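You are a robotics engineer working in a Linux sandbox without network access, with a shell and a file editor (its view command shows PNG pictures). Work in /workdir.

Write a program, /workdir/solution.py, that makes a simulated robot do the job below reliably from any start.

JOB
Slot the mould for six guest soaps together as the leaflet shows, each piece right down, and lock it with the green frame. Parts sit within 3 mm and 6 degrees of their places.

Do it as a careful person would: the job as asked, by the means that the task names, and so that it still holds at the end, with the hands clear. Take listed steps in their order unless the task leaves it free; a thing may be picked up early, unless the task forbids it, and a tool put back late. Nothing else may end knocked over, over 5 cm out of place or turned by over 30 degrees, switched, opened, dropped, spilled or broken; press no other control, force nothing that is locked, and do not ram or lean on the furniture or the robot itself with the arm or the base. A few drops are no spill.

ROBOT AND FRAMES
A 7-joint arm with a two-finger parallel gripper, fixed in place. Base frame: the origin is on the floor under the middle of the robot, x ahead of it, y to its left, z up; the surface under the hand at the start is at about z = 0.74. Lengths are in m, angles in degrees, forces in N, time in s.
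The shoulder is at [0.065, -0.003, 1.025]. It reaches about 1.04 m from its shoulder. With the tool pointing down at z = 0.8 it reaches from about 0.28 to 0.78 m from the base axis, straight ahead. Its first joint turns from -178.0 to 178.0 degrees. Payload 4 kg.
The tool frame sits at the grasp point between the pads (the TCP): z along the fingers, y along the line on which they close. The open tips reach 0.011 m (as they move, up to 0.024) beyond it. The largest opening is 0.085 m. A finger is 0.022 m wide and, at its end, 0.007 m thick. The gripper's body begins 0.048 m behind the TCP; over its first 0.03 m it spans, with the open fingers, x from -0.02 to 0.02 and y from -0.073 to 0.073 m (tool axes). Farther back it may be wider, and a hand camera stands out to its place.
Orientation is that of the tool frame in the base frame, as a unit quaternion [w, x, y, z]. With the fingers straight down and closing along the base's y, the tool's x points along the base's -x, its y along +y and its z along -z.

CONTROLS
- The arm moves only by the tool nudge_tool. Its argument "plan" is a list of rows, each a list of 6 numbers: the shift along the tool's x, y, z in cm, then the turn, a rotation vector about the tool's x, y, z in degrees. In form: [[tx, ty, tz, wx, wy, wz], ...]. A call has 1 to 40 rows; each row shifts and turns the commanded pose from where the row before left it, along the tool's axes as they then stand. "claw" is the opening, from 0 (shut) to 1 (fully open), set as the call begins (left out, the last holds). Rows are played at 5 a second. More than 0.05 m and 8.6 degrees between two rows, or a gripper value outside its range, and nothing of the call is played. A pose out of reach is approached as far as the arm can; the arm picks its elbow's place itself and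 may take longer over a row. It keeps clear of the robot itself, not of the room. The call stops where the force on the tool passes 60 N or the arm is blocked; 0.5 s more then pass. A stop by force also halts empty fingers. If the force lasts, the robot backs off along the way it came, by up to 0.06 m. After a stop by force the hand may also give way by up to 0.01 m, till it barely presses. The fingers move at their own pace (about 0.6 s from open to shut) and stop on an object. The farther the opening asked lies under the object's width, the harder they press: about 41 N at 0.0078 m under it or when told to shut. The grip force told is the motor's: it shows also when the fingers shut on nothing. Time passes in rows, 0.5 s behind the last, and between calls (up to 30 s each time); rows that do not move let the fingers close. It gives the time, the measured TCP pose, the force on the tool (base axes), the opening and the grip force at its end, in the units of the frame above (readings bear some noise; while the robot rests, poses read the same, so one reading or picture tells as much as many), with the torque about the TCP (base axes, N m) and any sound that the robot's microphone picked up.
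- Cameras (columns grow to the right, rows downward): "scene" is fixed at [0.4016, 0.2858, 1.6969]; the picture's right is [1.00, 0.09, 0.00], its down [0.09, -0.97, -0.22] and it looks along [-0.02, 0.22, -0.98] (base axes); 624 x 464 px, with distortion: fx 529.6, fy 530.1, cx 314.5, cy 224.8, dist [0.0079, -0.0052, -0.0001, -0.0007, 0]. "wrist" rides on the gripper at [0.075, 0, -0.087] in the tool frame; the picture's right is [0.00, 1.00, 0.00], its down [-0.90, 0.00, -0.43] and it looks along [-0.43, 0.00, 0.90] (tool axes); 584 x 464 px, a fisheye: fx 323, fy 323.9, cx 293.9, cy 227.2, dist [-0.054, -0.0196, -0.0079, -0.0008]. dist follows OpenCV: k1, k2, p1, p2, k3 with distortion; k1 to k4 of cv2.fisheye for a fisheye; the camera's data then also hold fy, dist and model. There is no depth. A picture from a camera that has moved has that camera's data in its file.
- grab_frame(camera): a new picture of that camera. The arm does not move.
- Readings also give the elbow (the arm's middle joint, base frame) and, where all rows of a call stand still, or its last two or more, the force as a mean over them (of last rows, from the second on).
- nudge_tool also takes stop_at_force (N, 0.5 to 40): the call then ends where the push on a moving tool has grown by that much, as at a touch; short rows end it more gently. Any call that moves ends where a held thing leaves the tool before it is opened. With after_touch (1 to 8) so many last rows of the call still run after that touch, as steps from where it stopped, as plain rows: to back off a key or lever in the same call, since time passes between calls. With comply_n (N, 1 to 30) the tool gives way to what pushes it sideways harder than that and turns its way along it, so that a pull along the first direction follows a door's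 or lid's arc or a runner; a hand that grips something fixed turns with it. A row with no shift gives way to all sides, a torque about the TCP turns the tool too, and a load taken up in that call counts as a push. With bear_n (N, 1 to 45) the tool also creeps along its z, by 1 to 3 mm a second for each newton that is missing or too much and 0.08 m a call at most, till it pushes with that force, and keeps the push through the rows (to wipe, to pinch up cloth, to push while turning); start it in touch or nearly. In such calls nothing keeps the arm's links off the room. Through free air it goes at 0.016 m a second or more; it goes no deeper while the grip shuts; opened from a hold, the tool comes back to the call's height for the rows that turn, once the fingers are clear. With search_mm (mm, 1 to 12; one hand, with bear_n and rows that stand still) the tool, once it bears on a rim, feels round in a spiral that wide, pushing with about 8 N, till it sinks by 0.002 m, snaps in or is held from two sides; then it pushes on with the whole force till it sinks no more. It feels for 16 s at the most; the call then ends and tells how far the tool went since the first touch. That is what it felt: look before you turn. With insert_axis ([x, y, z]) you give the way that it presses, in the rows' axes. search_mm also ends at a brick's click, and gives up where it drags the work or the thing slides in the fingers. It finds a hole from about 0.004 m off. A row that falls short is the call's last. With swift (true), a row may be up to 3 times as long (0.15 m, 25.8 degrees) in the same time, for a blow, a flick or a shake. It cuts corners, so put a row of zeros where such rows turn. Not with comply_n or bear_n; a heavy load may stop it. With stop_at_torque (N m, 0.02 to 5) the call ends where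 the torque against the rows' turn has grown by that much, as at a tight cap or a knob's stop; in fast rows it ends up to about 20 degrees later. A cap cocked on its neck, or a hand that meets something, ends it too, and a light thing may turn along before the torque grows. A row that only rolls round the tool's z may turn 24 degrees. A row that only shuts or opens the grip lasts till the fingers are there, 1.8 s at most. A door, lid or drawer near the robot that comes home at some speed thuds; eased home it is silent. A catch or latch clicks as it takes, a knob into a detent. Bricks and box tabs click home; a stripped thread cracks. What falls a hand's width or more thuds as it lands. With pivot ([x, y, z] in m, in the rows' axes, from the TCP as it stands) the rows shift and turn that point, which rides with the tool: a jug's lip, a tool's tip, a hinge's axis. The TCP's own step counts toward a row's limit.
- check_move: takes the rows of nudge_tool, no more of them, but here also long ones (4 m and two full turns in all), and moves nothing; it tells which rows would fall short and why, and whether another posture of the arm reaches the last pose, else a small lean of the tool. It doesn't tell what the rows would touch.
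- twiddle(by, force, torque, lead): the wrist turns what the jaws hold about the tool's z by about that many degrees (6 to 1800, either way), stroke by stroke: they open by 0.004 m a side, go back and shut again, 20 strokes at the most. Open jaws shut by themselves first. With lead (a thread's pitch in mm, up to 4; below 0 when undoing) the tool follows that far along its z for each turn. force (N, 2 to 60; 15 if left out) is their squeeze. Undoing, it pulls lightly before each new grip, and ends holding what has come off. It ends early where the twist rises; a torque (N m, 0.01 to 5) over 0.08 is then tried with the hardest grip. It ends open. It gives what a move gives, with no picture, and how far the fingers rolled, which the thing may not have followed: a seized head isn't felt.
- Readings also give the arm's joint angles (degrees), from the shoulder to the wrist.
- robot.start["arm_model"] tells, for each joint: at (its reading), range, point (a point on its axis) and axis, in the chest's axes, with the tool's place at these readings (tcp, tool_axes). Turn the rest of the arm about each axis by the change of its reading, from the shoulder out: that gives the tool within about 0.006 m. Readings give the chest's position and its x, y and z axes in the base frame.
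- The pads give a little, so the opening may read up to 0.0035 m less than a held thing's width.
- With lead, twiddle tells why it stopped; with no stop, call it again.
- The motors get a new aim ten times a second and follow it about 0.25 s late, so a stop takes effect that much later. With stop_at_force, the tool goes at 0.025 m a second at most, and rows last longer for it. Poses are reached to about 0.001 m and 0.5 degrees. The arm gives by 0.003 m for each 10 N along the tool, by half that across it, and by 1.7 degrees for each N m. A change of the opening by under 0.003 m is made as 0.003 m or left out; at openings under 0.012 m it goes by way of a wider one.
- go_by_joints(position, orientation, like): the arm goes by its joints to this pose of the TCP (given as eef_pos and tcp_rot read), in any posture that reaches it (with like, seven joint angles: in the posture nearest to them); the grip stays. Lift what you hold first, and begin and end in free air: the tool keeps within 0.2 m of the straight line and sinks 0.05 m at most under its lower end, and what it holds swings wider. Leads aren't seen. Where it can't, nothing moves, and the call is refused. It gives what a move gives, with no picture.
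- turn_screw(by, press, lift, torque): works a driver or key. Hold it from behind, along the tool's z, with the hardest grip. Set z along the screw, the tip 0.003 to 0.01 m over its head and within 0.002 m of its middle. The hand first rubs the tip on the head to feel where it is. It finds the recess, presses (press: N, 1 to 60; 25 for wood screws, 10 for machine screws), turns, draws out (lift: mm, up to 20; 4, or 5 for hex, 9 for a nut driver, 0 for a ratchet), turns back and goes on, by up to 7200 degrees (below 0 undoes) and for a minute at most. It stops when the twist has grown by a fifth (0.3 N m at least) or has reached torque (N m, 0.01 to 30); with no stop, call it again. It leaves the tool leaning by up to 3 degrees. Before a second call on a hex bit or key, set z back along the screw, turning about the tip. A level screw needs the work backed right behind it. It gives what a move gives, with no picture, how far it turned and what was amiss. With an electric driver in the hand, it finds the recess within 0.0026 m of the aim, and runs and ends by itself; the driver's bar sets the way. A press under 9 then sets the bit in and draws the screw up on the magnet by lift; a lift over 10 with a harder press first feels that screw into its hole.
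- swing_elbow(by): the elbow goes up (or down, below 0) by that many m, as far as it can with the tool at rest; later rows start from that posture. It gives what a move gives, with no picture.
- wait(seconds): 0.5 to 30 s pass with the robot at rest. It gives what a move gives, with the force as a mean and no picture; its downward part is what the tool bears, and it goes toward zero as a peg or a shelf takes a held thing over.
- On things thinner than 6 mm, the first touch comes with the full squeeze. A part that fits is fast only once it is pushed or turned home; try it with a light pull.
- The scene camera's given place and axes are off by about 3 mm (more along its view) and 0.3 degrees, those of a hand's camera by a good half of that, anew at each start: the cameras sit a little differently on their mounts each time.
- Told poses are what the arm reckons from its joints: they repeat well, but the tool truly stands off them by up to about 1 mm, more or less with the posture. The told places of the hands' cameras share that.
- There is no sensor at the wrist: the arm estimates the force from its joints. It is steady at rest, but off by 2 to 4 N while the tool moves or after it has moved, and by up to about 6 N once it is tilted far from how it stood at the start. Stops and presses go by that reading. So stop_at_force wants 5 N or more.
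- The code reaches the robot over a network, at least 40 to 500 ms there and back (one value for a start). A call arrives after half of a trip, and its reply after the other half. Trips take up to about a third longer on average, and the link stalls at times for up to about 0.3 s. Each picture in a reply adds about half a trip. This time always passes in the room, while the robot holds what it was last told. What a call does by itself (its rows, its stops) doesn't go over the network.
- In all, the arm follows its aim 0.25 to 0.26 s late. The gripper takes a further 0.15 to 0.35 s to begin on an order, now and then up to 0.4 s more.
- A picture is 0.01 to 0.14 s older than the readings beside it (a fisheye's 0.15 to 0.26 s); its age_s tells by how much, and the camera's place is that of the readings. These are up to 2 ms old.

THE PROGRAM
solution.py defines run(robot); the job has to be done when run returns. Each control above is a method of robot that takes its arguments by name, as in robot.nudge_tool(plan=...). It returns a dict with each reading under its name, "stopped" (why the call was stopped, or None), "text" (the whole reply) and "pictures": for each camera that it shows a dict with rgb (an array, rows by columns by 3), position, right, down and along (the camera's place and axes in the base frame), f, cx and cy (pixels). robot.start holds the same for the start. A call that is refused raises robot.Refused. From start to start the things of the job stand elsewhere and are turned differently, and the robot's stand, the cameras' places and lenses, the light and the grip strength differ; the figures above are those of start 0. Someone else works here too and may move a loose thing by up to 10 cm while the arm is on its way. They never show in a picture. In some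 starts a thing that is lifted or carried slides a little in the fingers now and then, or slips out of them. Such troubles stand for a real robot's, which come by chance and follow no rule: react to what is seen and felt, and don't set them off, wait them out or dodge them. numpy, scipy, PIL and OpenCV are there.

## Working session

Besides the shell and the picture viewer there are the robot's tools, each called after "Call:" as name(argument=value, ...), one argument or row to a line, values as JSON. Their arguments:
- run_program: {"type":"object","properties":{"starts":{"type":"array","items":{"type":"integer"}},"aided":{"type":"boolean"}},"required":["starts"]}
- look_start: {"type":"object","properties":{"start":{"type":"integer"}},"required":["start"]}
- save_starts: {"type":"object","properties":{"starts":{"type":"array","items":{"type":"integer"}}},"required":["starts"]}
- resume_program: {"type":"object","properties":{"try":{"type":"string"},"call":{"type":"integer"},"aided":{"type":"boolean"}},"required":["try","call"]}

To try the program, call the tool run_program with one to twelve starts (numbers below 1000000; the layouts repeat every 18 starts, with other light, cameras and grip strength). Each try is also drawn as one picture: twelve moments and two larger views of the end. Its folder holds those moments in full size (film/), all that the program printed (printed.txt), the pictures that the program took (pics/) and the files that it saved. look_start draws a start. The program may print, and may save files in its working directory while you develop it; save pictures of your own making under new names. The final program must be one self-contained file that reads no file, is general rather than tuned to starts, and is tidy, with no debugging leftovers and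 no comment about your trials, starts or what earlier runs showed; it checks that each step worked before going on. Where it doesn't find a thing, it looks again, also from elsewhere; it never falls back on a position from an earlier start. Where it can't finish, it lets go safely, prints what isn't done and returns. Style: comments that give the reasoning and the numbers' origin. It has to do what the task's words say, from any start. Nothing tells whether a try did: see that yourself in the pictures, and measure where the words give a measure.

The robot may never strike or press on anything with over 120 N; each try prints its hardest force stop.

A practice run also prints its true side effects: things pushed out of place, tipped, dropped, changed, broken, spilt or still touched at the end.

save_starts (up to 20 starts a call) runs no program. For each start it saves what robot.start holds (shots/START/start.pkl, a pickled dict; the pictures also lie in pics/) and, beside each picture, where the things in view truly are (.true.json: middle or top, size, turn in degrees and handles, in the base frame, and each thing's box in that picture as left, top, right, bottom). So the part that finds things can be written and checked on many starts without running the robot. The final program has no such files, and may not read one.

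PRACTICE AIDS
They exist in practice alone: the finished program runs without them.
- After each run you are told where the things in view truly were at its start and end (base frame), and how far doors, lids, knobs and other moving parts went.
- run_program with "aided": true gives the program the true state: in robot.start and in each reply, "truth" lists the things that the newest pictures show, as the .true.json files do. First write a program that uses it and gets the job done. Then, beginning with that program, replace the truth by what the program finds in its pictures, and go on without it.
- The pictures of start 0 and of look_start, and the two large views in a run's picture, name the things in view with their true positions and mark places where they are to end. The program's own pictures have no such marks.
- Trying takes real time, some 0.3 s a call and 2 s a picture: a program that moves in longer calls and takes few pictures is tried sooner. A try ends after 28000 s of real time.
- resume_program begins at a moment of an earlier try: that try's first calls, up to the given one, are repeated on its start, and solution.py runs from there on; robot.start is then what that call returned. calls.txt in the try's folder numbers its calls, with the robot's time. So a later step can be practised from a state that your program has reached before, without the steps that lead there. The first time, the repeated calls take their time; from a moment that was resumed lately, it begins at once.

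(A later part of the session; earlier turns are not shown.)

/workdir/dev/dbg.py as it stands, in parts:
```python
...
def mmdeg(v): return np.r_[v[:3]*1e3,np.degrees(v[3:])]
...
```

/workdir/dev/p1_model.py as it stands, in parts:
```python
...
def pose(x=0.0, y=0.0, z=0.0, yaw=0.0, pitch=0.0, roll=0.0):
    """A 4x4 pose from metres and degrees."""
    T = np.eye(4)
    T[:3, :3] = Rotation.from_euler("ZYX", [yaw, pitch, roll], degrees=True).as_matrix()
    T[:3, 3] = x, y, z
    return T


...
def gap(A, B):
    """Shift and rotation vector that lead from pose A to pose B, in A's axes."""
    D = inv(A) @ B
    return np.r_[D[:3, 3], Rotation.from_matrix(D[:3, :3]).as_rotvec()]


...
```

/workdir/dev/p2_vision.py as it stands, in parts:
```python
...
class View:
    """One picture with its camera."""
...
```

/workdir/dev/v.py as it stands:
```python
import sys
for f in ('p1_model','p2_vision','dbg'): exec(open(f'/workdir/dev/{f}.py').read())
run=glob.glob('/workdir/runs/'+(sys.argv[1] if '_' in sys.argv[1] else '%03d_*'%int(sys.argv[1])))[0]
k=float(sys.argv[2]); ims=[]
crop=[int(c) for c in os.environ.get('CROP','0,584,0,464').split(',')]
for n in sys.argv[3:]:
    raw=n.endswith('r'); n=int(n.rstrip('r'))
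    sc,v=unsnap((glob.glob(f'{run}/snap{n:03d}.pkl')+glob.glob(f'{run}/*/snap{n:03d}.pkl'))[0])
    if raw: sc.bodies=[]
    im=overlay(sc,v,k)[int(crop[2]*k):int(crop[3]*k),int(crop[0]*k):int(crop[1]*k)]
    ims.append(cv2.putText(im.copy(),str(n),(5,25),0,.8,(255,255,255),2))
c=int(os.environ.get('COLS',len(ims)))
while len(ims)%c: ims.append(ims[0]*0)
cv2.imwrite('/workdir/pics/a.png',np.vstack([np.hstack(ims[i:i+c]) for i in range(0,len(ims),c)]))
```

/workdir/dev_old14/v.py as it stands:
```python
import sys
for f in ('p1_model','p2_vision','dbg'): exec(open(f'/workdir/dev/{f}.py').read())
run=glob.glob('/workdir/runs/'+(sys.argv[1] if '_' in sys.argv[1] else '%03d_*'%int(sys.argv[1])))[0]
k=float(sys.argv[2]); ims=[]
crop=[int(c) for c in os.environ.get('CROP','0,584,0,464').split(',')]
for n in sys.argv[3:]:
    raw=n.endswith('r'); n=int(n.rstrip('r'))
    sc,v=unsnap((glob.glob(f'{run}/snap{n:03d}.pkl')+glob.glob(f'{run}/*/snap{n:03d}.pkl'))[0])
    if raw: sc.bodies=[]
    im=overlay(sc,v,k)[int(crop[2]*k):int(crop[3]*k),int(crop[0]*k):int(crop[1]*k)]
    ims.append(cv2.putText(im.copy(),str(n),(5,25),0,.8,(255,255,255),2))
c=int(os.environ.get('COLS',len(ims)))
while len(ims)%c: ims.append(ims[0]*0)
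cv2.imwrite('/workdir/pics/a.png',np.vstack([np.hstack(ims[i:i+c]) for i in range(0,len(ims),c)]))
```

```bash
cd /workdir; cat > dev/s.sh <<'EOF'
#!/bin/bash
# compact log: dev/s.sh RUNDIR
grep -v "settle" /workdir/runs/$1/printed.txt | sed -e 's/  */ /g' -e 's/\[ /[/g' | cut -c1-190
EOF
chmod +x dev/s.sh; dev/s.sh 015_start4 | grep -n "" | sed -n '/== short/,$p' | grep -v " held" | head -60; dev/s.sh 015_start4 | grep -c PECK;  dev/s.sh 015_start13 | grep  "PECK\|SLID\|CHECK"
```

```text
177: [snap 74] [snap 75] == short divider cost 0.5 clock 430.4
178: spot short divider match 1.00 [-0.41 -0.32 -0.05 -0.16 -0.03 -0.34] T:[1. -0.8 -0.5] tilt 0
179: [snap 76] width 0.0040 29.6 [-0.7, -0.8, 0.6]
181: [snap 77] seen x -0.36 y [0.86 0.28] z [72.31 72.23] F [-0.2, 0.3, 0.9] gate [0.51 0.22 0.19]
183: [snap 78] seen x 1.17 y [-0.19 -0.06] z [51.46 61.09] F [-0.8, 0.3, 1.6] gate [0.49 -0.02 0.24]
184:PECK short divider [41. 50.5] (0, 0)
186: [snap 79] seen x -1.04 y [-0.29 0.05] z [39.97 49.7 ] F [-0.6, 0.7, 2.2] gate [-0.36 0.01 0.32]
187:PECK short divider [41. 41.] (0, 0)
189: [snap 80] seen x 1.19 y [-0.01 -0.28] z [41.17 41.03] F [-1.4, -0.1, 1.1] gate [-1.05 -0.05 0.13]
190:HOME short divider
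192: [snap 81] seen x -0.12 y [-0.2 -0.34] z [-0.28 -0.22] F [-2.7, -2.7, 4.9] gate [-0.86 -0.16 0.18]
193: [snap 82] CHECK short divider match ['1.00', '1.00'] [-0.42 0.64 -0.28 0.91 -0.07 0.16] rise -0.2 T:[1.9 -0.9 -0.2] tilt 0
194: [snap 83] [snap 84] == short divider cost 0.7 clock 483.2
195: spot short divider match 1.00 [0.58 0.24 -0.07 0.17 -0.03 0.06] T:[1. -0.1 -0.4] tilt 0
196: [snap 85] width 0.0040 29.1 [-0.4, -0.5, 0.6]
198: [snap 86] seen x 0.27 y [-0.08 -0.23] z [72.28 71.98] F [0.2, -0.6, 1.3] gate [0.48 -0.03 0.51]
200: [snap 87] seen x 0.31 y [0.07 -0.17] z [50.69 60.74] F [0.0, -0.3, 2.3] gate [0.22 0.13 0.45]
201:PECK short divider [41. 50.5] (0, 0)
203: [snap 88] seen x -0.23 y [0.09 -0.07] z [41.83 51.2 ] F [-0.9, -0.5, 2.3] gate [-0.25 0.17 0.45]
204:PECK short divider [41. 41.] (0, 0)
206: [snap 89] seen x 1.71 y [0.63 0.58] z [41.87 41.43] F [1.1, -0.4, 2.1] gate [-0.7 0.13 0.51]
207:HOME short divider
209: [snap 90] seen x -2.93 y [0.82 -0.48] z [2.67 1.74] F [-4.5, -3.8, 9.0] gate [-1.27 0.05 0.56]
211: [snap 91] seen x 3.05 y [-0.01 0.24] z [72.26 72.76] F [-0.3, -1.6, -0.4] gate [-0.12 0.06 0.45]
213: [snap 92] seen x 1.14 y [0.05 0.23] z [50.86 60.04] F [0.4, -0.7, 1.5] gate [0.45 0.17 0.43]
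214:PECK short divider [41. 50.5] (0, 0)
216: [snap 93] seen x -0.17 y [-0.09 0.16] z [41.07 50.3 ] F [-0.3, -1.2, 1.3] gate [-0.23 0.02 0.39]
217:PECK short divider [41. 41.] (0, 0)
219: [snap 94] seen x 0.93 y [-0.04 -0.61] z [41.25 41.05] F [-1.0, -0.4, 1.0] gate [-0.51 0.06 0.25]
220:HOME short divider
222: [snap 95] seen x -4.27 y [0.7 -0.61] z [2.52 1.86] F [-4.0, -3.3, 9.4] gate [-1.23 -0.13 0.46]
224: [snap 96] seen x 4.20 y [0.6 0.06] z [71.7 72.13] F [-0.3, -1.2, 1.3] gate [0.45 -0.03 0.33]
226: [snap 97] seen x -0.55 y [0.42 0.53] z [49.73 59.75] F [0.7, 0.4, 2.6] gate [0.56 -0. 0.33]
227:PECK short divider [41. 50.5] (0, 0)
229: [snap 98] seen x 0.60 y [0.63 0.74] z [41.51 50.96] F [1.5, 0.4, 2.7] gate [0.05 -0.01 0.32]
230:PECK short divider [41. 41.] (0, 0)
232: [snap 99] seen x 1.41 y [-0.18 0.11] z [41.1 41.16] F [0.3, -1.0, 2.0] gate [-0.39 -0.06 0.54]
233:HOME short divider
235: [snap 100] seen x -0.08 y [0.07 0.44] z [3.03 2.38] F [-1.0, -1.9, 8.2] gate [-1.2 -0.01 0.75]
236:Not done: a short divider did not go in
36
 held ['0.54', '0.90', '0.90'] [0.01 0.09 -6.34 -0.03 -0.25 0.14] w 0.0128 T:[-2.2 -1. 0.3] tilt 0 SLID
PECK side [2. 11.5] (0, 0)
PECK side [2. 2.] (0, 0)
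 [snap 14] CHECK side match ['0.99', '0.95'] [-0.14 -0.12 -0.42 -0.34 0.18 -0.2 ] rise -0.1 T:[-1.4 -1. -0.8] tilt 0
 held ['0.68', '0.87', '0.86'] [0.2 0.09 -4.27 -0.03 -0.21 0.1 ] w 0.0128 T:[1. 0.1 -0.5] tilt 1 SLID
PECK side [2. 11.5] (0, 0)
PECK side [2. 2.] (0, 0)
 [snap 23] CHECK side match ['0.99', '0.95'] [-0.53 -0.2 0.73 -0.53 -0.06 0.08] rise 0.9 T:[1.5 1.1 -1. ] tilt 0
 held ['0.67', '0.72', '0.72'] [0.45 -0.03 -6.88 -0. -0.38 0.04] w 0.0080 T:[-0.5 1.6 0. ] tilt 0 SLID
PECK end [41. 50.5] (0, 0)
PECK end [41. 41.] (0, 0)
 [snap 32] CHECK end match ['0.95', '0.95'] [0.9 -0.4 0.17 -0.19 -1.01 -0.79] rise 1.0 T:[-1.8 1.1 -0.8] tilt 0
PECK end [41. 50.5] (0, 0)
PECK end [41. 41.] (0, 0)
 [snap 41] CHECK end match ['0.98', '0.93'] [-0.86 0.83 -0.18 2.16 -0.13 -0.59] rise 0.1 T:[-1.2 1.4 -0.5] tilt 0
PECK short divider [41. 50.5] (0, 0)
PECK short divider [41. 41.] (0, 0)
 [snap 50] CHECK short divider match ['0.99', '0.97'] [-0.09 -0.71 -0.24 0.37 -0.56 -0.28] rise 0.2 T:[-1. 1.1 -0.3] tilt 0
PECK short divider [41. 50.5] (0, 0)
PECK short divider [41. 41.] (0, 0)
 [snap 59] CHECK short divider match ['1.00', '0.99'] [0.55 -1.12 -0.38 -0.74 -0.15 0.13] rise -0.2 T:[-1.3 2.2 -0.4] tilt 0
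PECK long divider [41. 50.5] (0, 0)
PECK long divider [41. 41.] (0, 0)
PECK long divider [17. 17.] (0, 0)
 [snap 69] CHECK long divider match ['1.00', '0.99'] [0.35 -0.48 0.27 -0.27 -0.1 1.17] rise 0.4 T:[-1.6 -1.2 -0.7] tilt 0
PECK frame [4. 13.5] (0, 0)
PECK frame [4. 4.] (0, 0)
 [snap 78] CHECK frame match ['0.87', '0.92'] [1.31 -0.93 -0.33 -0.15 0.09 -0.11] rise -0.0 T:[-1.3 -0.8 0.1] tilt 0
```

```bash
cd /workdir; COLS=2 python3 dev/v.py 015_start4 1.5 100r 100
```

```text
(no output)
```

View /workdir/pics/a.png

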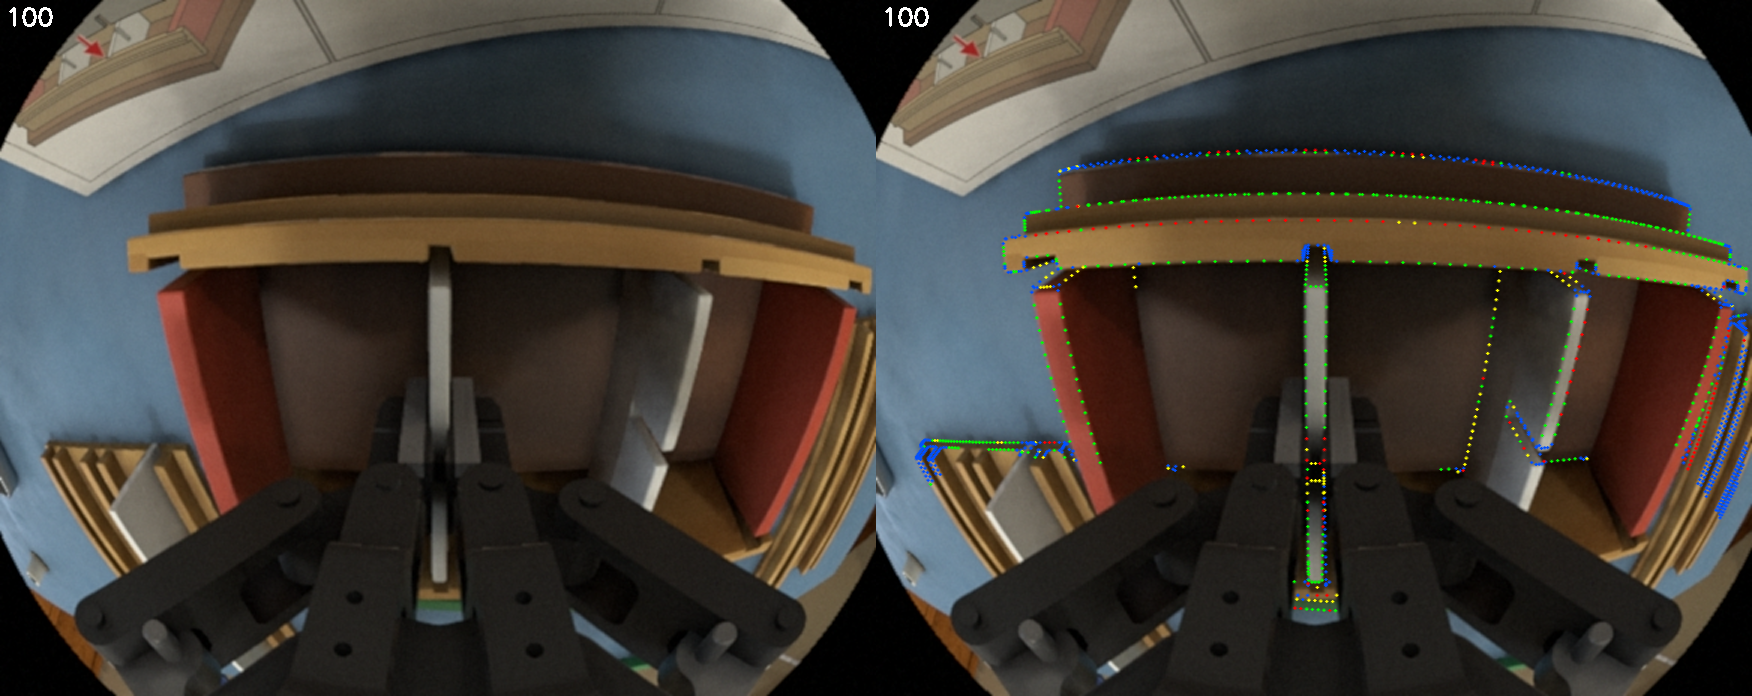

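```bash
cd /workdir; dev/s.sh 015_start4 | sed -n '1,/== short/p' | grep -v "^ held \['[0-9.]*'\] " | sed 's/\[snap [0-9]*\]//g' | cut -c1-130 | tail -92
```

```text
 stopped: stopped in row 4: the force on the tool changed by as much as was asked; the commanded pose now lies on the row's line, 
PECK side [2. 2.] (0, 0)
 held ['0.63', '0.88', '0.86'] [-0.99 0.17 1.38 -0.02 1.52 -0.01] w 0.0129 T:[-0.1 1.3 0.3] tilt 1 
  seen x 1.44 y [0.86 -0.72] z [7.17 6.59] F [-1.3, 0.3, 2.4] gate [0. 0. 0.]
 stopped: stopped in row 4: the force on the tool changed by as much as was asked; the commanded pose now lies on the row's line, 
PECK side [2. 2.] (0.4, 0)
  seen x 3.41 y [2.7 2.37] z [6.89 8.2 ] F [0.3, 0.6, 1.2] gate [0. 0. 0.]
PECK side [2. 2.] (0.4, 0.8)
  seen x 2.62 y [2.69 3.24] z [6.64 8.85] F [0.0, -1.1, 7.4] gate [0. 0. 0.]
PECK side [2. 2.] (0.4, -0.8)
  seen x 1.17 y [-0.18 -1.57] z [3.74 2.66] F [-1.7, -2.5, 6.9] gate [0. 0. 0.]
HOME side
  seen x 1.11 y [-0.21 -1.11] z [3.89 2.46] F [-2.6, -4.0, 12.0] gate [0. 0. 0.]
  seen x 0.02 y [0.04 0.44] z [32.4 30.8] F [-1.4, -0.7, 0.4] gate [0. 0. 0.]
  seen x -2.05 y [1.26 1.25] z [12.1 21.24] F [-0.6, 0.2, 0.7] gate [0. 0. 0.]
PECK side [2. 11.5] (0, 0)
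  seen x -0.95 y [1.06 0.58] z [3.52 11.49] F [-2.0, -0.9, 1.8] gate [0. 0. 0.]
 stopped: stopped in row 4: the force on the tool changed by as much as was asked; the commanded pose now lies on the row's line, 
PECK side [2. 2.] (0, 0)
  seen x 0.55 y [1.27 -0.67] z [4.05 9.3 ] F [-0.4, -0.4, 2.1] gate [0. 0. 0.]
 stopped: stopped in row 4: the force on the tool changed by as much as was asked; the commanded pose now lies on the row's line, 
PECK side [2. 2.] (0.4, 0)
  seen x 3.10 y [1.82 1.34] z [7.24 8.48] F [0.3, 0.6, 2.2] gate [0. 0. 0.]
PECK side [2. 2.] (0.4, 0.8)
  seen x 2.53 y [2.04 3.27] z [7.06 8.42] F [1.6, -0.4, 8.8] gate [0. 0. 0.]
 stopped: stopped in row 4: the force on the tool changed by as much as was asked; the commanded pose now lies on the row's line, 
PECK side [2. 2.] (0.4, -0.8)
  seen x 1.99 y [1.87 0.74] z [6.93 9.29] F [-0.1, 0.2, 2.9] gate [0. 0. 0.]
PECK side [2. 2.] (1.2, 0)
  seen x 3.66 y [2.16 2.03] z [6.91 8.26] F [-0.6, -2.3, 8.1] gate [0. 0. 0.]
PECK side [2. 2.] (-0.8, 0)
  seen x -0.93 y [-0.6 -1.32] z [2.13 1.86] F [-2.7, -1.1, 4.1] gate [0. 0. 0.]
HOME side
  seen x -0.19 y [-0.59 -0.99] z [-0.84 0.45] F [-0.9, -1.3, 4.9] gate [0. 0. 0.]
  CHECK side match ['0.97', '0.86'] [0.05 -0.45 -0.47 -0.57 -0.14 0.01] rise -0.1 T:[0.6 2.2 -0.6] tilt 0
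   == side cost 1.4 clock 227.7
 spot side match 0.87 [0.64 0.58 -0.28 0.75 -0.14 -0.06] T:[1.3 -0.2 -0.4] tilt 0
  width 0.0129 32.4 [0.6, -0.8, 0.5]
  seen x -0.69 y [-1.64 -1.59] z [33.59 34.81] F [-0.4, -0.1, -0.1] gate [0. 0. 0.]
  seen x -0.99 y [-2.26 -2.21] z [12.24 21.26] F [1.2, -0.4, -0.3] gate [0. 0. 0.]
PECK side [2. 11.5] (0, 0)
  seen x -0.84 y [-1.21 -1.27] z [2.65 11.73] F [0.8, -0.7, 0.8] gate [0. 0. 0.]
PECK side [2. 2.] (0, 0)
  seen x 0.50 y [-1.4 -1.17] z [2.45 2.91] F [2.1, -2.1, 1.9] gate [0. 0. 0.]
HOME side
  seen x 0.49 y [-1.34 -1.16] z [0.16 0.06] F [1.8, -1.0, 3.6] gate [0. 0. 0.]
  CHECK side match ['0.99', '0.92'] [-0.62 0.05 0.19 -0.29 -0.09 -0.05] rise 0.4 T:[-0.1 -1.5 -0.7] tilt 0
   == end cost 0.4 clock 274.5
 spot end match 0.87 [-0.19 -0.4 -0.06 -0.2 -0.02 -0.39] T:[1.9 -0.7 -0.4] tilt 0
  width 0.0079 32.7 [0.6, -0.1, 1.2]
 held ['0.40', '0.65', '0.66'] [1.29 0.02 -0.09 0. 0.92 -0.14] w 0.0079 T:[1.5 -0.3 -0.1] tilt 0 
  seen x 0.43 y [0.97 0.44] z [72.4 70.72] F [0.0, 0.0, 1.4] gate [-0.12 -0.13 -0.59]
  seen x 3.03 y [0.69 0.64] z [51.4 62.54] F [-0.1, -0.6, 2.4] gate [-0.2 0.02 -0.84]
PECK end [41. 50.5] (0, 0)
 held ['0.48', '0.62', '0.24'] [1.36 0.01 0.03 0. 0.22 -0.14] w 0.0079 T:[1.3 -0.7 -0.5] tilt 6 
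  seen x -2.25 y [-0.61 -0.28] z [40.59 49.64] F [0.5, 0.4, 1.7] gate [-0.79 -0.04 -0.54]
PECK end [41. 41.] (0, 0)
 held ['0.54', '0.41', '0.28'] [0.49 0.04 0.57 0. 0.06 -0.13] w 0.0079 T:[2.2 -0.2 -0.4] tilt 0 
  seen x 1.84 y [-0.26 -0.04] z [41.68 42.18] F [0.6, -0.9, 0.4] gate [-1.22 0.03 -0.65]
HOME end
  seen x -2.02 y [-0.33 -0.12] z [0.35 1.07] F [-2.7, -1.5, 5.0] gate [-1.1 -0.03 -0.75]
  CHECK end match ['0.98', '0.98'] [-1.48 0.2 -0.03 -0.25 0.26 -0.65] rise 0.2 T:[2. -0.8 -0.2] tilt 0
   == end cost 0.7 clock 327.8
 spot end match 0.88 [0.43 -0.01 -0.11 -0.14 -0.02 0.05] T:[1. -0.8 -0.3] tilt 0
  width 0.0079 32.6 [-0.2, -1.5, 0.0]
  seen x 0.04 y [0.1 0.08] z [72.34 71.33] F [-1.0, 0.2, -0.3] gate [-3.14 -0.16 -0.72]
  seen x 0.20 y [-0.22 -0.43] z [50.71 60.5 ] F [-0.3, 0.3, 0.2] gate [-3.04 -0.21 -0.65]
PECK end [41. 50.5] (0, 0)
  seen x -0.22 y [0.5 0.3] z [40.84 50.7 ] F [0.5, -0.1, 0.8] gate [-3.57 -0.28 -0.7 ]
PECK end [41. 41.] (0, 0)
  seen x 0.59 y [0.78 0.42] z [41.33 41.52] F [-0.3, -0.7, 1.3] gate [-4.55 -0.12 -0.65]
HOME end
  seen x -4.78 y [0.96 -2.43] z [1.96 2.58] F [-4.1, -2.7, 7.7] gate [-3.41 -0.38 -0.88]
  seen x 2.59 y [1.36 1.9 ] z [71.29 71.74] F [-1.5, -0.4, 1.5] gate [-2.5 -0.04 -0.9 ]
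  seen x 0.00 y [0.06 -0.08] z [50.78 60.01] F [0.8, 0.8, 0.8] gate [-2.27 0.04 -0.77]
PECK end [41. 50.5] (0, 0)
  seen x 0.41 y [0.39 0.33] z [41.32 50.29] F [-0.2, 0.3, 0.9] gate [-2.67 0.19 -0.68]
PECK end [41. 41.] (0, 0)
 held ['0.65', '0.68', '0.17'] [1.29 0.04 -0.06 -0. 0.6 -0.17] w 0.0079 T:[1.2 -0.7 0.2] tilt 0 
  seen x 1.70 y [-0.12 0.36] z [41.5 41.14] F [-0.3, -0.6, 1.2] gate [-2.71 0.12 -0.45]
HOME end
  seen x -1.90 y [0.23 0.04] z [1.77 2.85] F [-3.3, -4.2, 9.2] gate [-3.03 0.13 0.06]
  seen x 2.41 y [0.4 0.24] z [71.29 71.07] F [-0.2, -2.0, 1.7] gate [-1.98 0.34 -0.16]
  seen x 2.04 y [-0.17 0.6 ] z [50.3 59.63] F [-0.8, -1.9, 2.5] gate [-0.01 0.51 0.24]
PECK end [41. 50.5] (0, 0)
  seen x -0.84 y [-0.04 -0.31] z [41.55 50.87] F [-1.1, -2.6, 1.2] gate [-1.02 0.5 0.21]
PECK end [41. 41.] (0, 0)
  seen x 1.66 y [0.23 0.17] z [41.19 41.22] F [-2.0, -1.3, 0.9] gate [-1.76 0.4 0.19]
HOME end
  seen x -0.59 y [0.34 0.19] z [0.23 0.77] F [-2.8, -3.5, 5.3] gate [-2.24 0.19 0.25]
  CHECK end match ['1.00', '0.99'] [-0.75 0.11 0.11 0.2 0.3 0.2 ] rise 0.4 T:[1.3 -0.4 -0.8] tilt 0
   == short divider cost 0.5 clock 430.4
```

```bash
cd /workdir; sed -e 's/  */ /g' -e 's/\[ /[/g' runs/015_start4/printed.txt | sed -n '/mount/p;/== side/,$p' | head -62 | cut -c1-330
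```

```text
 [snap 2] mount [0.53 1.95 0.89 -0.13 0.02 -0. ] [np.float64(1.0), np.float64(0.98), np.float64(1.0)]
 [snap 7] == side cost 0.9 clock 61.7
 spot side match 0.94 [0.09 -0.1 0. 0.01 -0.12 -0.02] T:[1.7 -0.1 -0.4] tilt 0
 [snap 8] width 0.0129 32.9 [1.2, 0.0, 1.7]
 held ['0.64', '0.82', '0.45'] [1.51 0.16 0.1 -0.02 0.09 -0.16] w 0.0129 T:[0.3 1.9 -0.2] tilt 1 
 settle base match 1.00 moved [-0.14 0.03 0.21 0.22 0.04 -0.03]
 [snap 9] seen x -1.64 y [0.54 0.17] z [32.5 32.54] F [0.4, 0.5, 0.4] gate [0. 0. 0.]
 held ['0.97'] [0.04 0.18 0.02 -0.02 -0.04 -0.15] w 0.0129 T:[-0.1 1. -0.1] tilt 3 
 settle base match 0.93 moved [0.18 0.01 -0.1 0.02 0.02 -0.03]
 [snap 10] seen x -2.01 y [0.29 1.13] z [11.45 21.65] F [0.1, 0.6, 0.6] gate [0. 0. 0.]
PECK side [2. 11.5] (0, 0)
 held ['0.94'] [-0.63 0.21 0.11 -0.03 0.95 -0.33] w 0.0129 T:[0. 1.3 0.3] tilt 1 
 settle base match 0.94 moved [0.26 -0.09 0.14 -0.02 -0.05 0. ]
 [snap 11] seen x -1.52 y [1.62 1.72] z [7.12 10.87] F [-1.7, 0.4, 5.9] gate [0. 0. 0.]
PECK side [2. 11.5] (0.4, 0)
 held ['0.79'] [-0.04 0.21 -0.39 -0.03 0.23 -0.21] w 0.0129 T:[-0.3 1.2 0.7] tilt 1 
 settle base match 0.96 moved [0.01 0.2 0.01 0.04 0.04 0.01]
 [snap 12] seen x -2.70 y [1.94 1.77] z [3.49 13.74] F [-1.1, 0.5, 4.6] gate [0. 0. 0.]
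 stopped: stopped in row 4: the force on the tool changed by as much as was asked; the commanded pose now lies on the row's line, as far along as the tool got [0.4, -1.2, 2.0] [] [59.1, 56.0, 39.1, 71.2, -36.8, 64.9, -66.3]
PECK side [2. 2.] (0, 0)
 held ['0.99'] [-0.45 0.17 0.47 -0.02 0.7 -0.11] w 0.0129 T:[0.2 1. 0.4] tilt 1 
 settle base match 0.94 moved [-0.19 -0.25 -0.2 -0.05 0.01 0.02]
 [snap 13] seen x 2.99 y [1.76 1.78] z [7.12 9.03] F [0.4, -1.2, 2.0] gate [0. 0. 0.]
PECK side [2. 2.] (0.4, 0)
 held ['0.92'] [-0.48 0.18 0.65 -0.02 0.77 -0.07] w 0.0129 T:[0.6 1.3 0.7] tilt 1 
 settle base match 0.89 moved [0.33 0.26 -0.03 0.06 0.09 0.08]
 [snap 14] seen x 3.20 y [2.61 3.21] z [7.1 8.62] F [-0.2, -3.5, 8.1] gate [0. 0. 0.]
 stopped: stopped in row 4: the force on the tool changed by as much as was asked; the commanded pose now lies on the row's line, as far along as the tool got [-0.4, -0.9, 3.2] [] [58.8, 56.3, 38.7, 70.1, -36.3, 65.8, -66.9]
PECK side [2. 2.] (0.4, 0.8)
 held ['0.99'] [-0.27 0.18 0.99 -0.02 0.45 -0.09] w 0.0129 T:[-0.2 1.3 -0.2] tilt 1 
 settle base match 0.89 moved [-0.49 -0.02 0.15 -0.04 -0.1 -0.08]
 [snap 15] seen x 2.33 y [2.4 1.73] z [7.15 9.91] F [-0.4, -0.9, 3.2] gate [0. 0. 0.]
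PECK side [2. 2.] (0.4, -0.8)
 held ['0.77'] [-0.16 0.12 0.47 -0.03 0.27 -0.1 ] w 0.0129 T:[-0.4 1. 1.4] tilt 2 
 settle base match 0.90 moved [0.03 -0.15 -0.12 -0. 0. 0.02]
 [snap 16] seen x 1.88 y [-0.18 -1.13] z [2.63 3.44] F [-1.5, -2.5, 4.4] gate [0. 0. 0.]
HOME side
 held ['0.74'] [-0.17 0.12 0.5 -0.03 0.29 -0.09] w 0.0129 T:[0. 1.5 1.1] tilt 2 
 settle base match 0.89 moved [0.1 -0.28 0.33 0.01 -0.01 0.03]
 [snap 17] seen x 1.04 y [-0.24 -0.62] z [2.66 3.36] F [-2.7, -4.6, 10.0] gate [0. 0. 0.]
 held ['0.68', '0.59', '0.37'] [-0.19 0.08 0.52 -0.03 0.3 -0.12] w 0.0129 T:[-0.3 1.6 0.4] tilt 2 
 settle base match 0.97 moved [0.03 0.1 -0.27 -0.03 -0.03 0.02]
 [snap 18] seen x 0.01 y [0.96 0.26] z [32.69 33.26] F [-0.4, -0.5, 0.6] gate [0. 0. 0.]
 held ['0.73'] [-0.15 0.08 0.52 -0.03 0.25 -0.06] w 0.0129 T:[-0.8 1.1 1.1] tilt 1 
 settle base match 0.98 moved [0.02 -0.12 -0.05 0.02 -0.04 -0.04]
 [snap 19] seen x -1.77 y [1.93 0.83] z [12.1 20.79] F [-0.2, -1.2, 1.2] gate [0. 0. 0.]
PECK side [2. 11.5] (0, 0)
 held ['0.71'] [-0.15 0.1 0.5 -0.03 0.26 -0.06] w 0.0129 T:[-0.2 1.4 0.4] tilt 1 
 settle base match 0.92 moved [-0.13 0.15 0.08 0.02 0.04 0.04]
 [snap 20] seen x -2.11 y [0.61 1.48] z [1.85 12.21] F [-1.3, -0.3, 2.4] gate [0. 0. 0.]
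 stopped: stopped in row 4: the force on the tool changed by as much as was asked; the commanded pose now lies on the row's line, as far along as the tool got [-1.3, 0.3, 2.4] [] [58.9, 56.2, 38.4, 70.9, -36.3, 65.1, -66.6]
PECK side [2. 2.] (0, 0)
 held ['0.63', '0.88', '0.86'] [-0.99 0.17 1.38 -0.02 1.52 -0.01] w 0.0129 T:[-0.1 1.3 0.3] tilt 1 
 settle base match 0.92 moved [-0.14 -0.17 0.19 -0.01 -0.04 -0.07]
 [snap 21] seen x 1.44 y [0.86 -0.72] z [7.17 6.59] F [-1.3, 0.3, 2.4] gate [0. 0. 0.]
 stopped: stopped in row 4: the force on the tool changed by as much as was asked; the commanded pose now lies on the row's line, as far along as the tool got [0.3, 0.6, 1.2] [] [57.8, 55.9, 37.6, 70.9, -36.8, 64.9, -65.8]
PECK side [2. 2.] (0.4, 0)
 held ['1.00'] [-0.28 0.19 0.16 -0.02 0.44 -0.15] w 0.0129 T:[-0.2 1.5 0.7] tilt 1 
 settle base match 0.84 moved [0.38 -0.21 -0.05 -0. -0.01 0.02]
 [snap 22] seen x 3.41 y [2.7 2.37] z [6.89 8.2 ] F [0.3, 0.6, 1.2] gate [0. 0. 0.]
PECK side [2. 2.] (0.4, 0.8)
 held ['0.94'] [-0.38 0.23 0.48 -0.02 0.57 -0.1 ] w 0.0129 T:[0. 1. 0.6] tilt 1 
```

```bash
cd /workdir; sed -e 's/  */ /g' -e 's/\[ /[/g' runs/014_start4/printed.txt | grep -v "settle\|snap\|held\|SLID" | sed -n '/== side/,$p' | head -48 | cut -c1-150; sed -n '60,75p' runs/014_start4/calls.txt | cut -c1-260
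```

```text
== side cost 0.9 clock 60.7
 landed [0.39 0.08 1.21 0.09 -0.01 0.13] F [0.1, -0.1, 1.2] spare 0.236 j3 18.7
 spot side match 0.95 [0.13 -0.16 -0.18 -0.11 -0.05 -0.1 ] 
 landed [0.96 -0.08 0.44 -0.02 0.04 0.03] F [0.7, 0.8, 1.1] spare 0.239 j3 18.3
 landed [0.32 -0.72 0.44 -0.02 0.04 0.03] F [-0.2, 1.0, 1.4] spare 0.245 j3 17.0
 width 0.0129 32.6 [1.6, -0.3, 1.6]
 landed [0.11 -0.51 0.24 0.04 0.19 0.03] F [0.1, 0.4, -1.2] spare 0.240 j3 17.7
 landed [-1.15 0.34 -0.49 0.28 0.26 -0.26] F [0.3, 0.0, 0.6] spare 0.127 j3 41.3
hover x -1.96 y [1. 0.04] z [34.06 32.9 ] F [0.3, 0.0, 0.6] gate [0. 0. 0.]
 landed [-0.37 0.19 -0.05 0.38 0.08 0.29] F [0.0, 0.3, 1.3] spare 0.129 j3 39.6
above x -1.61 y [1.13 1.61] z [10.9 15.62] F [0.0, 0.3, 1.3] gate [0. 0. 0.]
 landed [-0.44 -0.67 0.74 -0.12 0.12 0.24] F [0.0, 1.2, 0.7] spare 0.129 j3 39.5
 landed [-0.08 0.08 -1.37 -0.28 0.32 0.03] F [-1.6, -0.1, 4.3] spare 0.130 j3 39.4
PECK side [4.5 10. ] try 0 x -0.48 y [0.07 1.04] z [6.66 10.41] F [-1.6, -0.1, 4.3] gate [0. 0. 0.]
 landed [-0.26 0.89 0.23 -0.49 -0.04 0.15] F [-2.6, -1.3, 1.8] spare 0.130 j3 39.0
 landed [-0.03 0.06 0.24 -0.38 -0.28 0.14] F [-2.6, 0.2, 1.4] spare 0.130 j3 39.6
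PECK side [4.5 4.5] try 0 x 0.18 y [-0.48 -0.63] z [3.82 4.16] F [-2.6, 0.2, 1.4] gate [0. 0. 0.]
 landed [-0.12 -0.57 0.03 -0.26 -0.17 -0.02] F [-1.9, 0.6, 0.9] spare 0.129 j3 39.6
 landed [-0.13 -0.71 0.53 -0.26 -0.17 -0.02] F [-1.7, 1.0, 1.0] spare 0.129 j3 39.6
 landed [-0.12 -0.57 -0.57 -0.26 -0.17 -0.02] F [-1.5, 0.5, 2.3] spare 0.130 j3 39.4
HOME x 0.07 y [-0.42 -0.54] z [-0.37 0.03] F [-1.5, 0.5, 2.3] gate [0. 0. 0.]
 landed [-0.46 -0.33 0.34 -0.26 -0.17 -0.02] F [-0.9, -1.4, 1.4] spare 0.122 j3 40.4
 landed [-0.61 -0.35 -0.16 -0.26 -0.17 -0.02] F [-1.0, -0.5, 0.7] spare 0.168 j3 43.3
CHECK side match 0.80 [0.05 -0.26 -0.75 -0.13 0.1 -0.12] 
== side cost 1.4 clock 110.2
 landed [-0.21 0.72 1.11 -0.1 -0.23 0.08] F [1.1, -0.3, 2.7] spare 0.219 j3 19.1
 spot side match 0.87 [0.14 0.67 -0.19 0.84 -0.07 0.03] 
 landed [0.22 -0.36 -0.62 0.32 0.28 0.11] F [0.3, -0.4, 1.6] spare 0.220 j3 19.2
 landed [0.22 -0.36 -0.32 -0.23 -0.19 -0.05] F [-0.1, -0.9, 1.4] spare 0.225 j3 18.2
 width 0.0129 32.8 [-0.5, -1.2, 1.3]
 landed [0.43 -0.29 -0.42 -0.28 -0.09 -0.05] F [0.0, -0.9, -0.8] spare 0.221 j3 18.8
 landed [0.63 0.55 -0.27 -0.13 -0.1 -0.12] F [-0.8, -1.6, 0.5] spare 0.218 j3 -1.5
hover x -0.73 y [-2.04 -2.34] z [33.59 34.82] F [-0.8, -1.6, 0.5] gate [0. 0. 0.]
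 landed [-0.14 1.02 -0.2 -0.11 0.17 -0.01] F [0.9, -0.4, 0.8] spare 0.222 j3 -0.9
above x -0.28 y [-2.16 -2.37] z [10.57 15.22] F [0.9, -0.4, 0.8] gate [0. 0. 0.]
 landed [-0.12 0.07 -0.17 -0.19 -0.24 0.03] F [0.5, -0.7, 0.6] spare 0.223 j3 -0.5
 landed [0.03 0.06 0.23 -0.19 -0.24 0.03] F [-0.3, -0.4, 0.3] spare 0.224 j3 -0.6
PECK side [4.5 10. ] try 0 x -0.52 y [-1.06 -1.6 ] z [4.1 10.28] F [-0.3, -0.4, 0.3] gate [0. 0. 0.]
 landed [-0.83 0.09 0.2 -0.15 -0.31 -0.02] F [0.8, -1.9, 1.0] spare 0.224 j3 -0.5
 landed [-0.22 0.23 -0.21 -0.2 -0.35 0.08] F [0.4, -1.4, 1.0] spare 0.224 j3 -1.7
PECK side [4.5 4.5] try 0 x 0.37 y [-1.33 -1.29] z [4.01 5.39] F [0.4, -1.4, 1.0] gate [0. 0. 0.]
 landed [0.31 0.08 -0.13 -0.19 -0.42 0.11] F [0.2, -0.7, 0.7] spare 0.224 j3 -1.7
 landed [0.39 0.14 -0.63 -0.19 -0.42 0.11] F [0.2, -0.7, 0.6] spare 0.224 j3 -1.7
 landed [0.03 0.09 -0.93 -0.2 -0.16 0.11] F [-0.2, -0.5, 2.5] spare 0.225 j3 -1.9
HOME x 0.49 y [-1.31 -1.1 ] z [-0.18 0.3 ] F [-0.2, -0.5, 2.5] gate [0. 0. 0.]
 landed [0.11 1.22 0.08 0.31 -0.14 0. ] F [0.1, -0.8, 0.3] spare 0.216 j3 -1.1
 landed [0.24 0.4 0.14 0.16 -0.2 0. ] F [-0.2, -0.7, 1.4] spare 0.146 j3 -1.7
CHECK side match 0.95 [-1.47 0.72 -0.58 0.79 0.64 -0.3 ] 
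60 104.6 s wait
61 104.7 s grab_frame
62 106.8 s nudge_tool
63 108.3 s nudge_tool
64 110.2 s nudge_tool
65 111.3 s wait
66 111.4 s grab_frame
67 117.2 s nudge_tool
68 118.3 s wait
69 118.4 s grab_frame
70 120.0 s nudge_tool
71 122.3 s nudge_tool
72 123.5 s nudge_tool
73 125.1 s nudge_tool
74 129.5 s nudge_tool
75 130.6 s wait
```

```bash
cd /workdir; cat > dev/t6.py <<'EOF'
for f in ('p1_model','p2_vision','dbg'): exec(open(f'/workdir/dev/{f}.py').read())
np.set_printoptions(precision=3)
for s in range(18):
    d=pickle.load(open(f'shots/{s}/start.pkl','rb'))
    w,x,y,z=d['tcp_rot']; T=pose(*d['eef_pos']); T[:3,:3]=Rotation.from_quat([x,y,z,w]).as_matrix()
    v=View(d['pictures']['wrist'])
    print(s,mmdeg(gap(T,v.tool)),d['tcp_rot'],d['eef_pos'],v.lens['f'])
print({k:v for k,v in d['pictures']['wrist'].items() if k!='rgb'})
EOF
python3 dev/t6.py
```

```text
0 [ 0.986  0.546 -0.125  0.006  0.057  0.074] [0.0, -0.001, 1.0, 0.0] [0.2975, 0.4177, 0.9857] 323.0
1 [ 0.726  0.409  0.11   0.037 -0.032  0.027] [-0.001, 0.0, 1.0, 0.0] [0.4683, 0.1305, 0.9883] 323.0
2 [-0.813 -0.409  0.088  0.12  -0.009  0.094] [0.0, -0.002, 1.0, 0.0] [0.209, 0.383, 1.0457] 323.0
3 [ 0.024  1.19  -0.366 -0.072 -0.05  -0.061] [0.0, 0.0, 1.0, 0.0] [0.4869, 0.0876, 1.0888] 323.0
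4 [-0.518  1.14  -0.213  0.054 -0.012 -0.036] [0.0, 0.0, 1.0, 0.001] [0.1972, 0.394, 1.0536] 323.0
5 [-0.813  0.205  0.075  0.049  0.057 -0.137] [0.0, 0.0, 1.0, 0.0] [0.2333, 0.3961, 1.0457] 323.0
6 [-0.713 -0.874 -0.399  0.035 -0.076  0.053] [0.0, -0.001, 1.0, 0.0] [0.5392, 0.0671, 0.9947] 323.0
7 [-0.873  0.14  -0.004  0.046  0.15   0.029] [0.0, -0.001, 1.0, 0.0] [0.1492, 0.4348, 1.0791] 323.0
8 [-0.966 -0.255 -0.243 -0.063 -0.109  0.001] [0.0, 0.001, 1.0, 0.0] [0.1839, 0.4049, 1.0338] 323.0
9 [-0.881  0.028 -0.157  0.069 -0.12  -0.063] [0.0, 0.001, 1.0, 0.0] [0.1652, 0.4436, 1.0165] 323.0
10 [ 0.251 -0.978 -0.142  0.075 -0.032 -0.028] [0.0, 0.0, 1.0, 0.0] [0.5431, 0.0213, 0.9976] 323.0
11 [-0.304  1.171 -0.189 -0.058  0.046 -0.064] [0.001, 0.0, 1.0, 0.0] [0.4231, -0.0232, 1.0705] 323.0
12 [ 0.2    0.715 -0.357 -0.045 -0.082  0.06 ] [0.001, -0.001, 1.0, 0.001] [0.2129, 0.4078, 0.9916] 323.0
13 [1.158 0.613 0.172 0.057 0.135 0.001] [0.002, 0.0, 1.0, 0.0] [0.451, 0.0093, 1.0596] 323.0
14 [-0.463 -0.933 -0.268  0.013  0.024  0.086] [0.0, 0.0, 1.0, 0.0] [0.1937, 0.4173, 1.0065] 323.0
15 [ 0.548  1.071  0.041 -0.039  0.032 -0.009] [0.0, 0.0, 1.0, 0.0] [0.4916, 0.0859, 1.0699] 323.0
16 [-0.208 -0.865 -0.109  0.052 -0.007  0.027] [0.0, -0.001, 1.0, 0.0] [0.5423, 0.0328, 0.9794] 323.0
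17 [ 0.339 -0.681 -0.152 -0.056 -0.04   0.051] [0.0, 0.0, 1.0, 0.0] [0.5273, -0.1324, 0.9857] 323.0
{'position': array([ 0.452, -0.133,  1.073]), 'right': array([0.001, 1.   , 0.001]), 'down': array([ 0.902, -0.001,  0.431]), 'along': array([ 0.431,  0.001, -0.902]), 'f': 323.0, 'cx': 293.9, 'cy': 227.2, 'fy': 323.9, 'dist': array([-0.054, -0.02 , -0.008, -0.001]), 'model': 'fisheye', 'age_s': 0.188}
```

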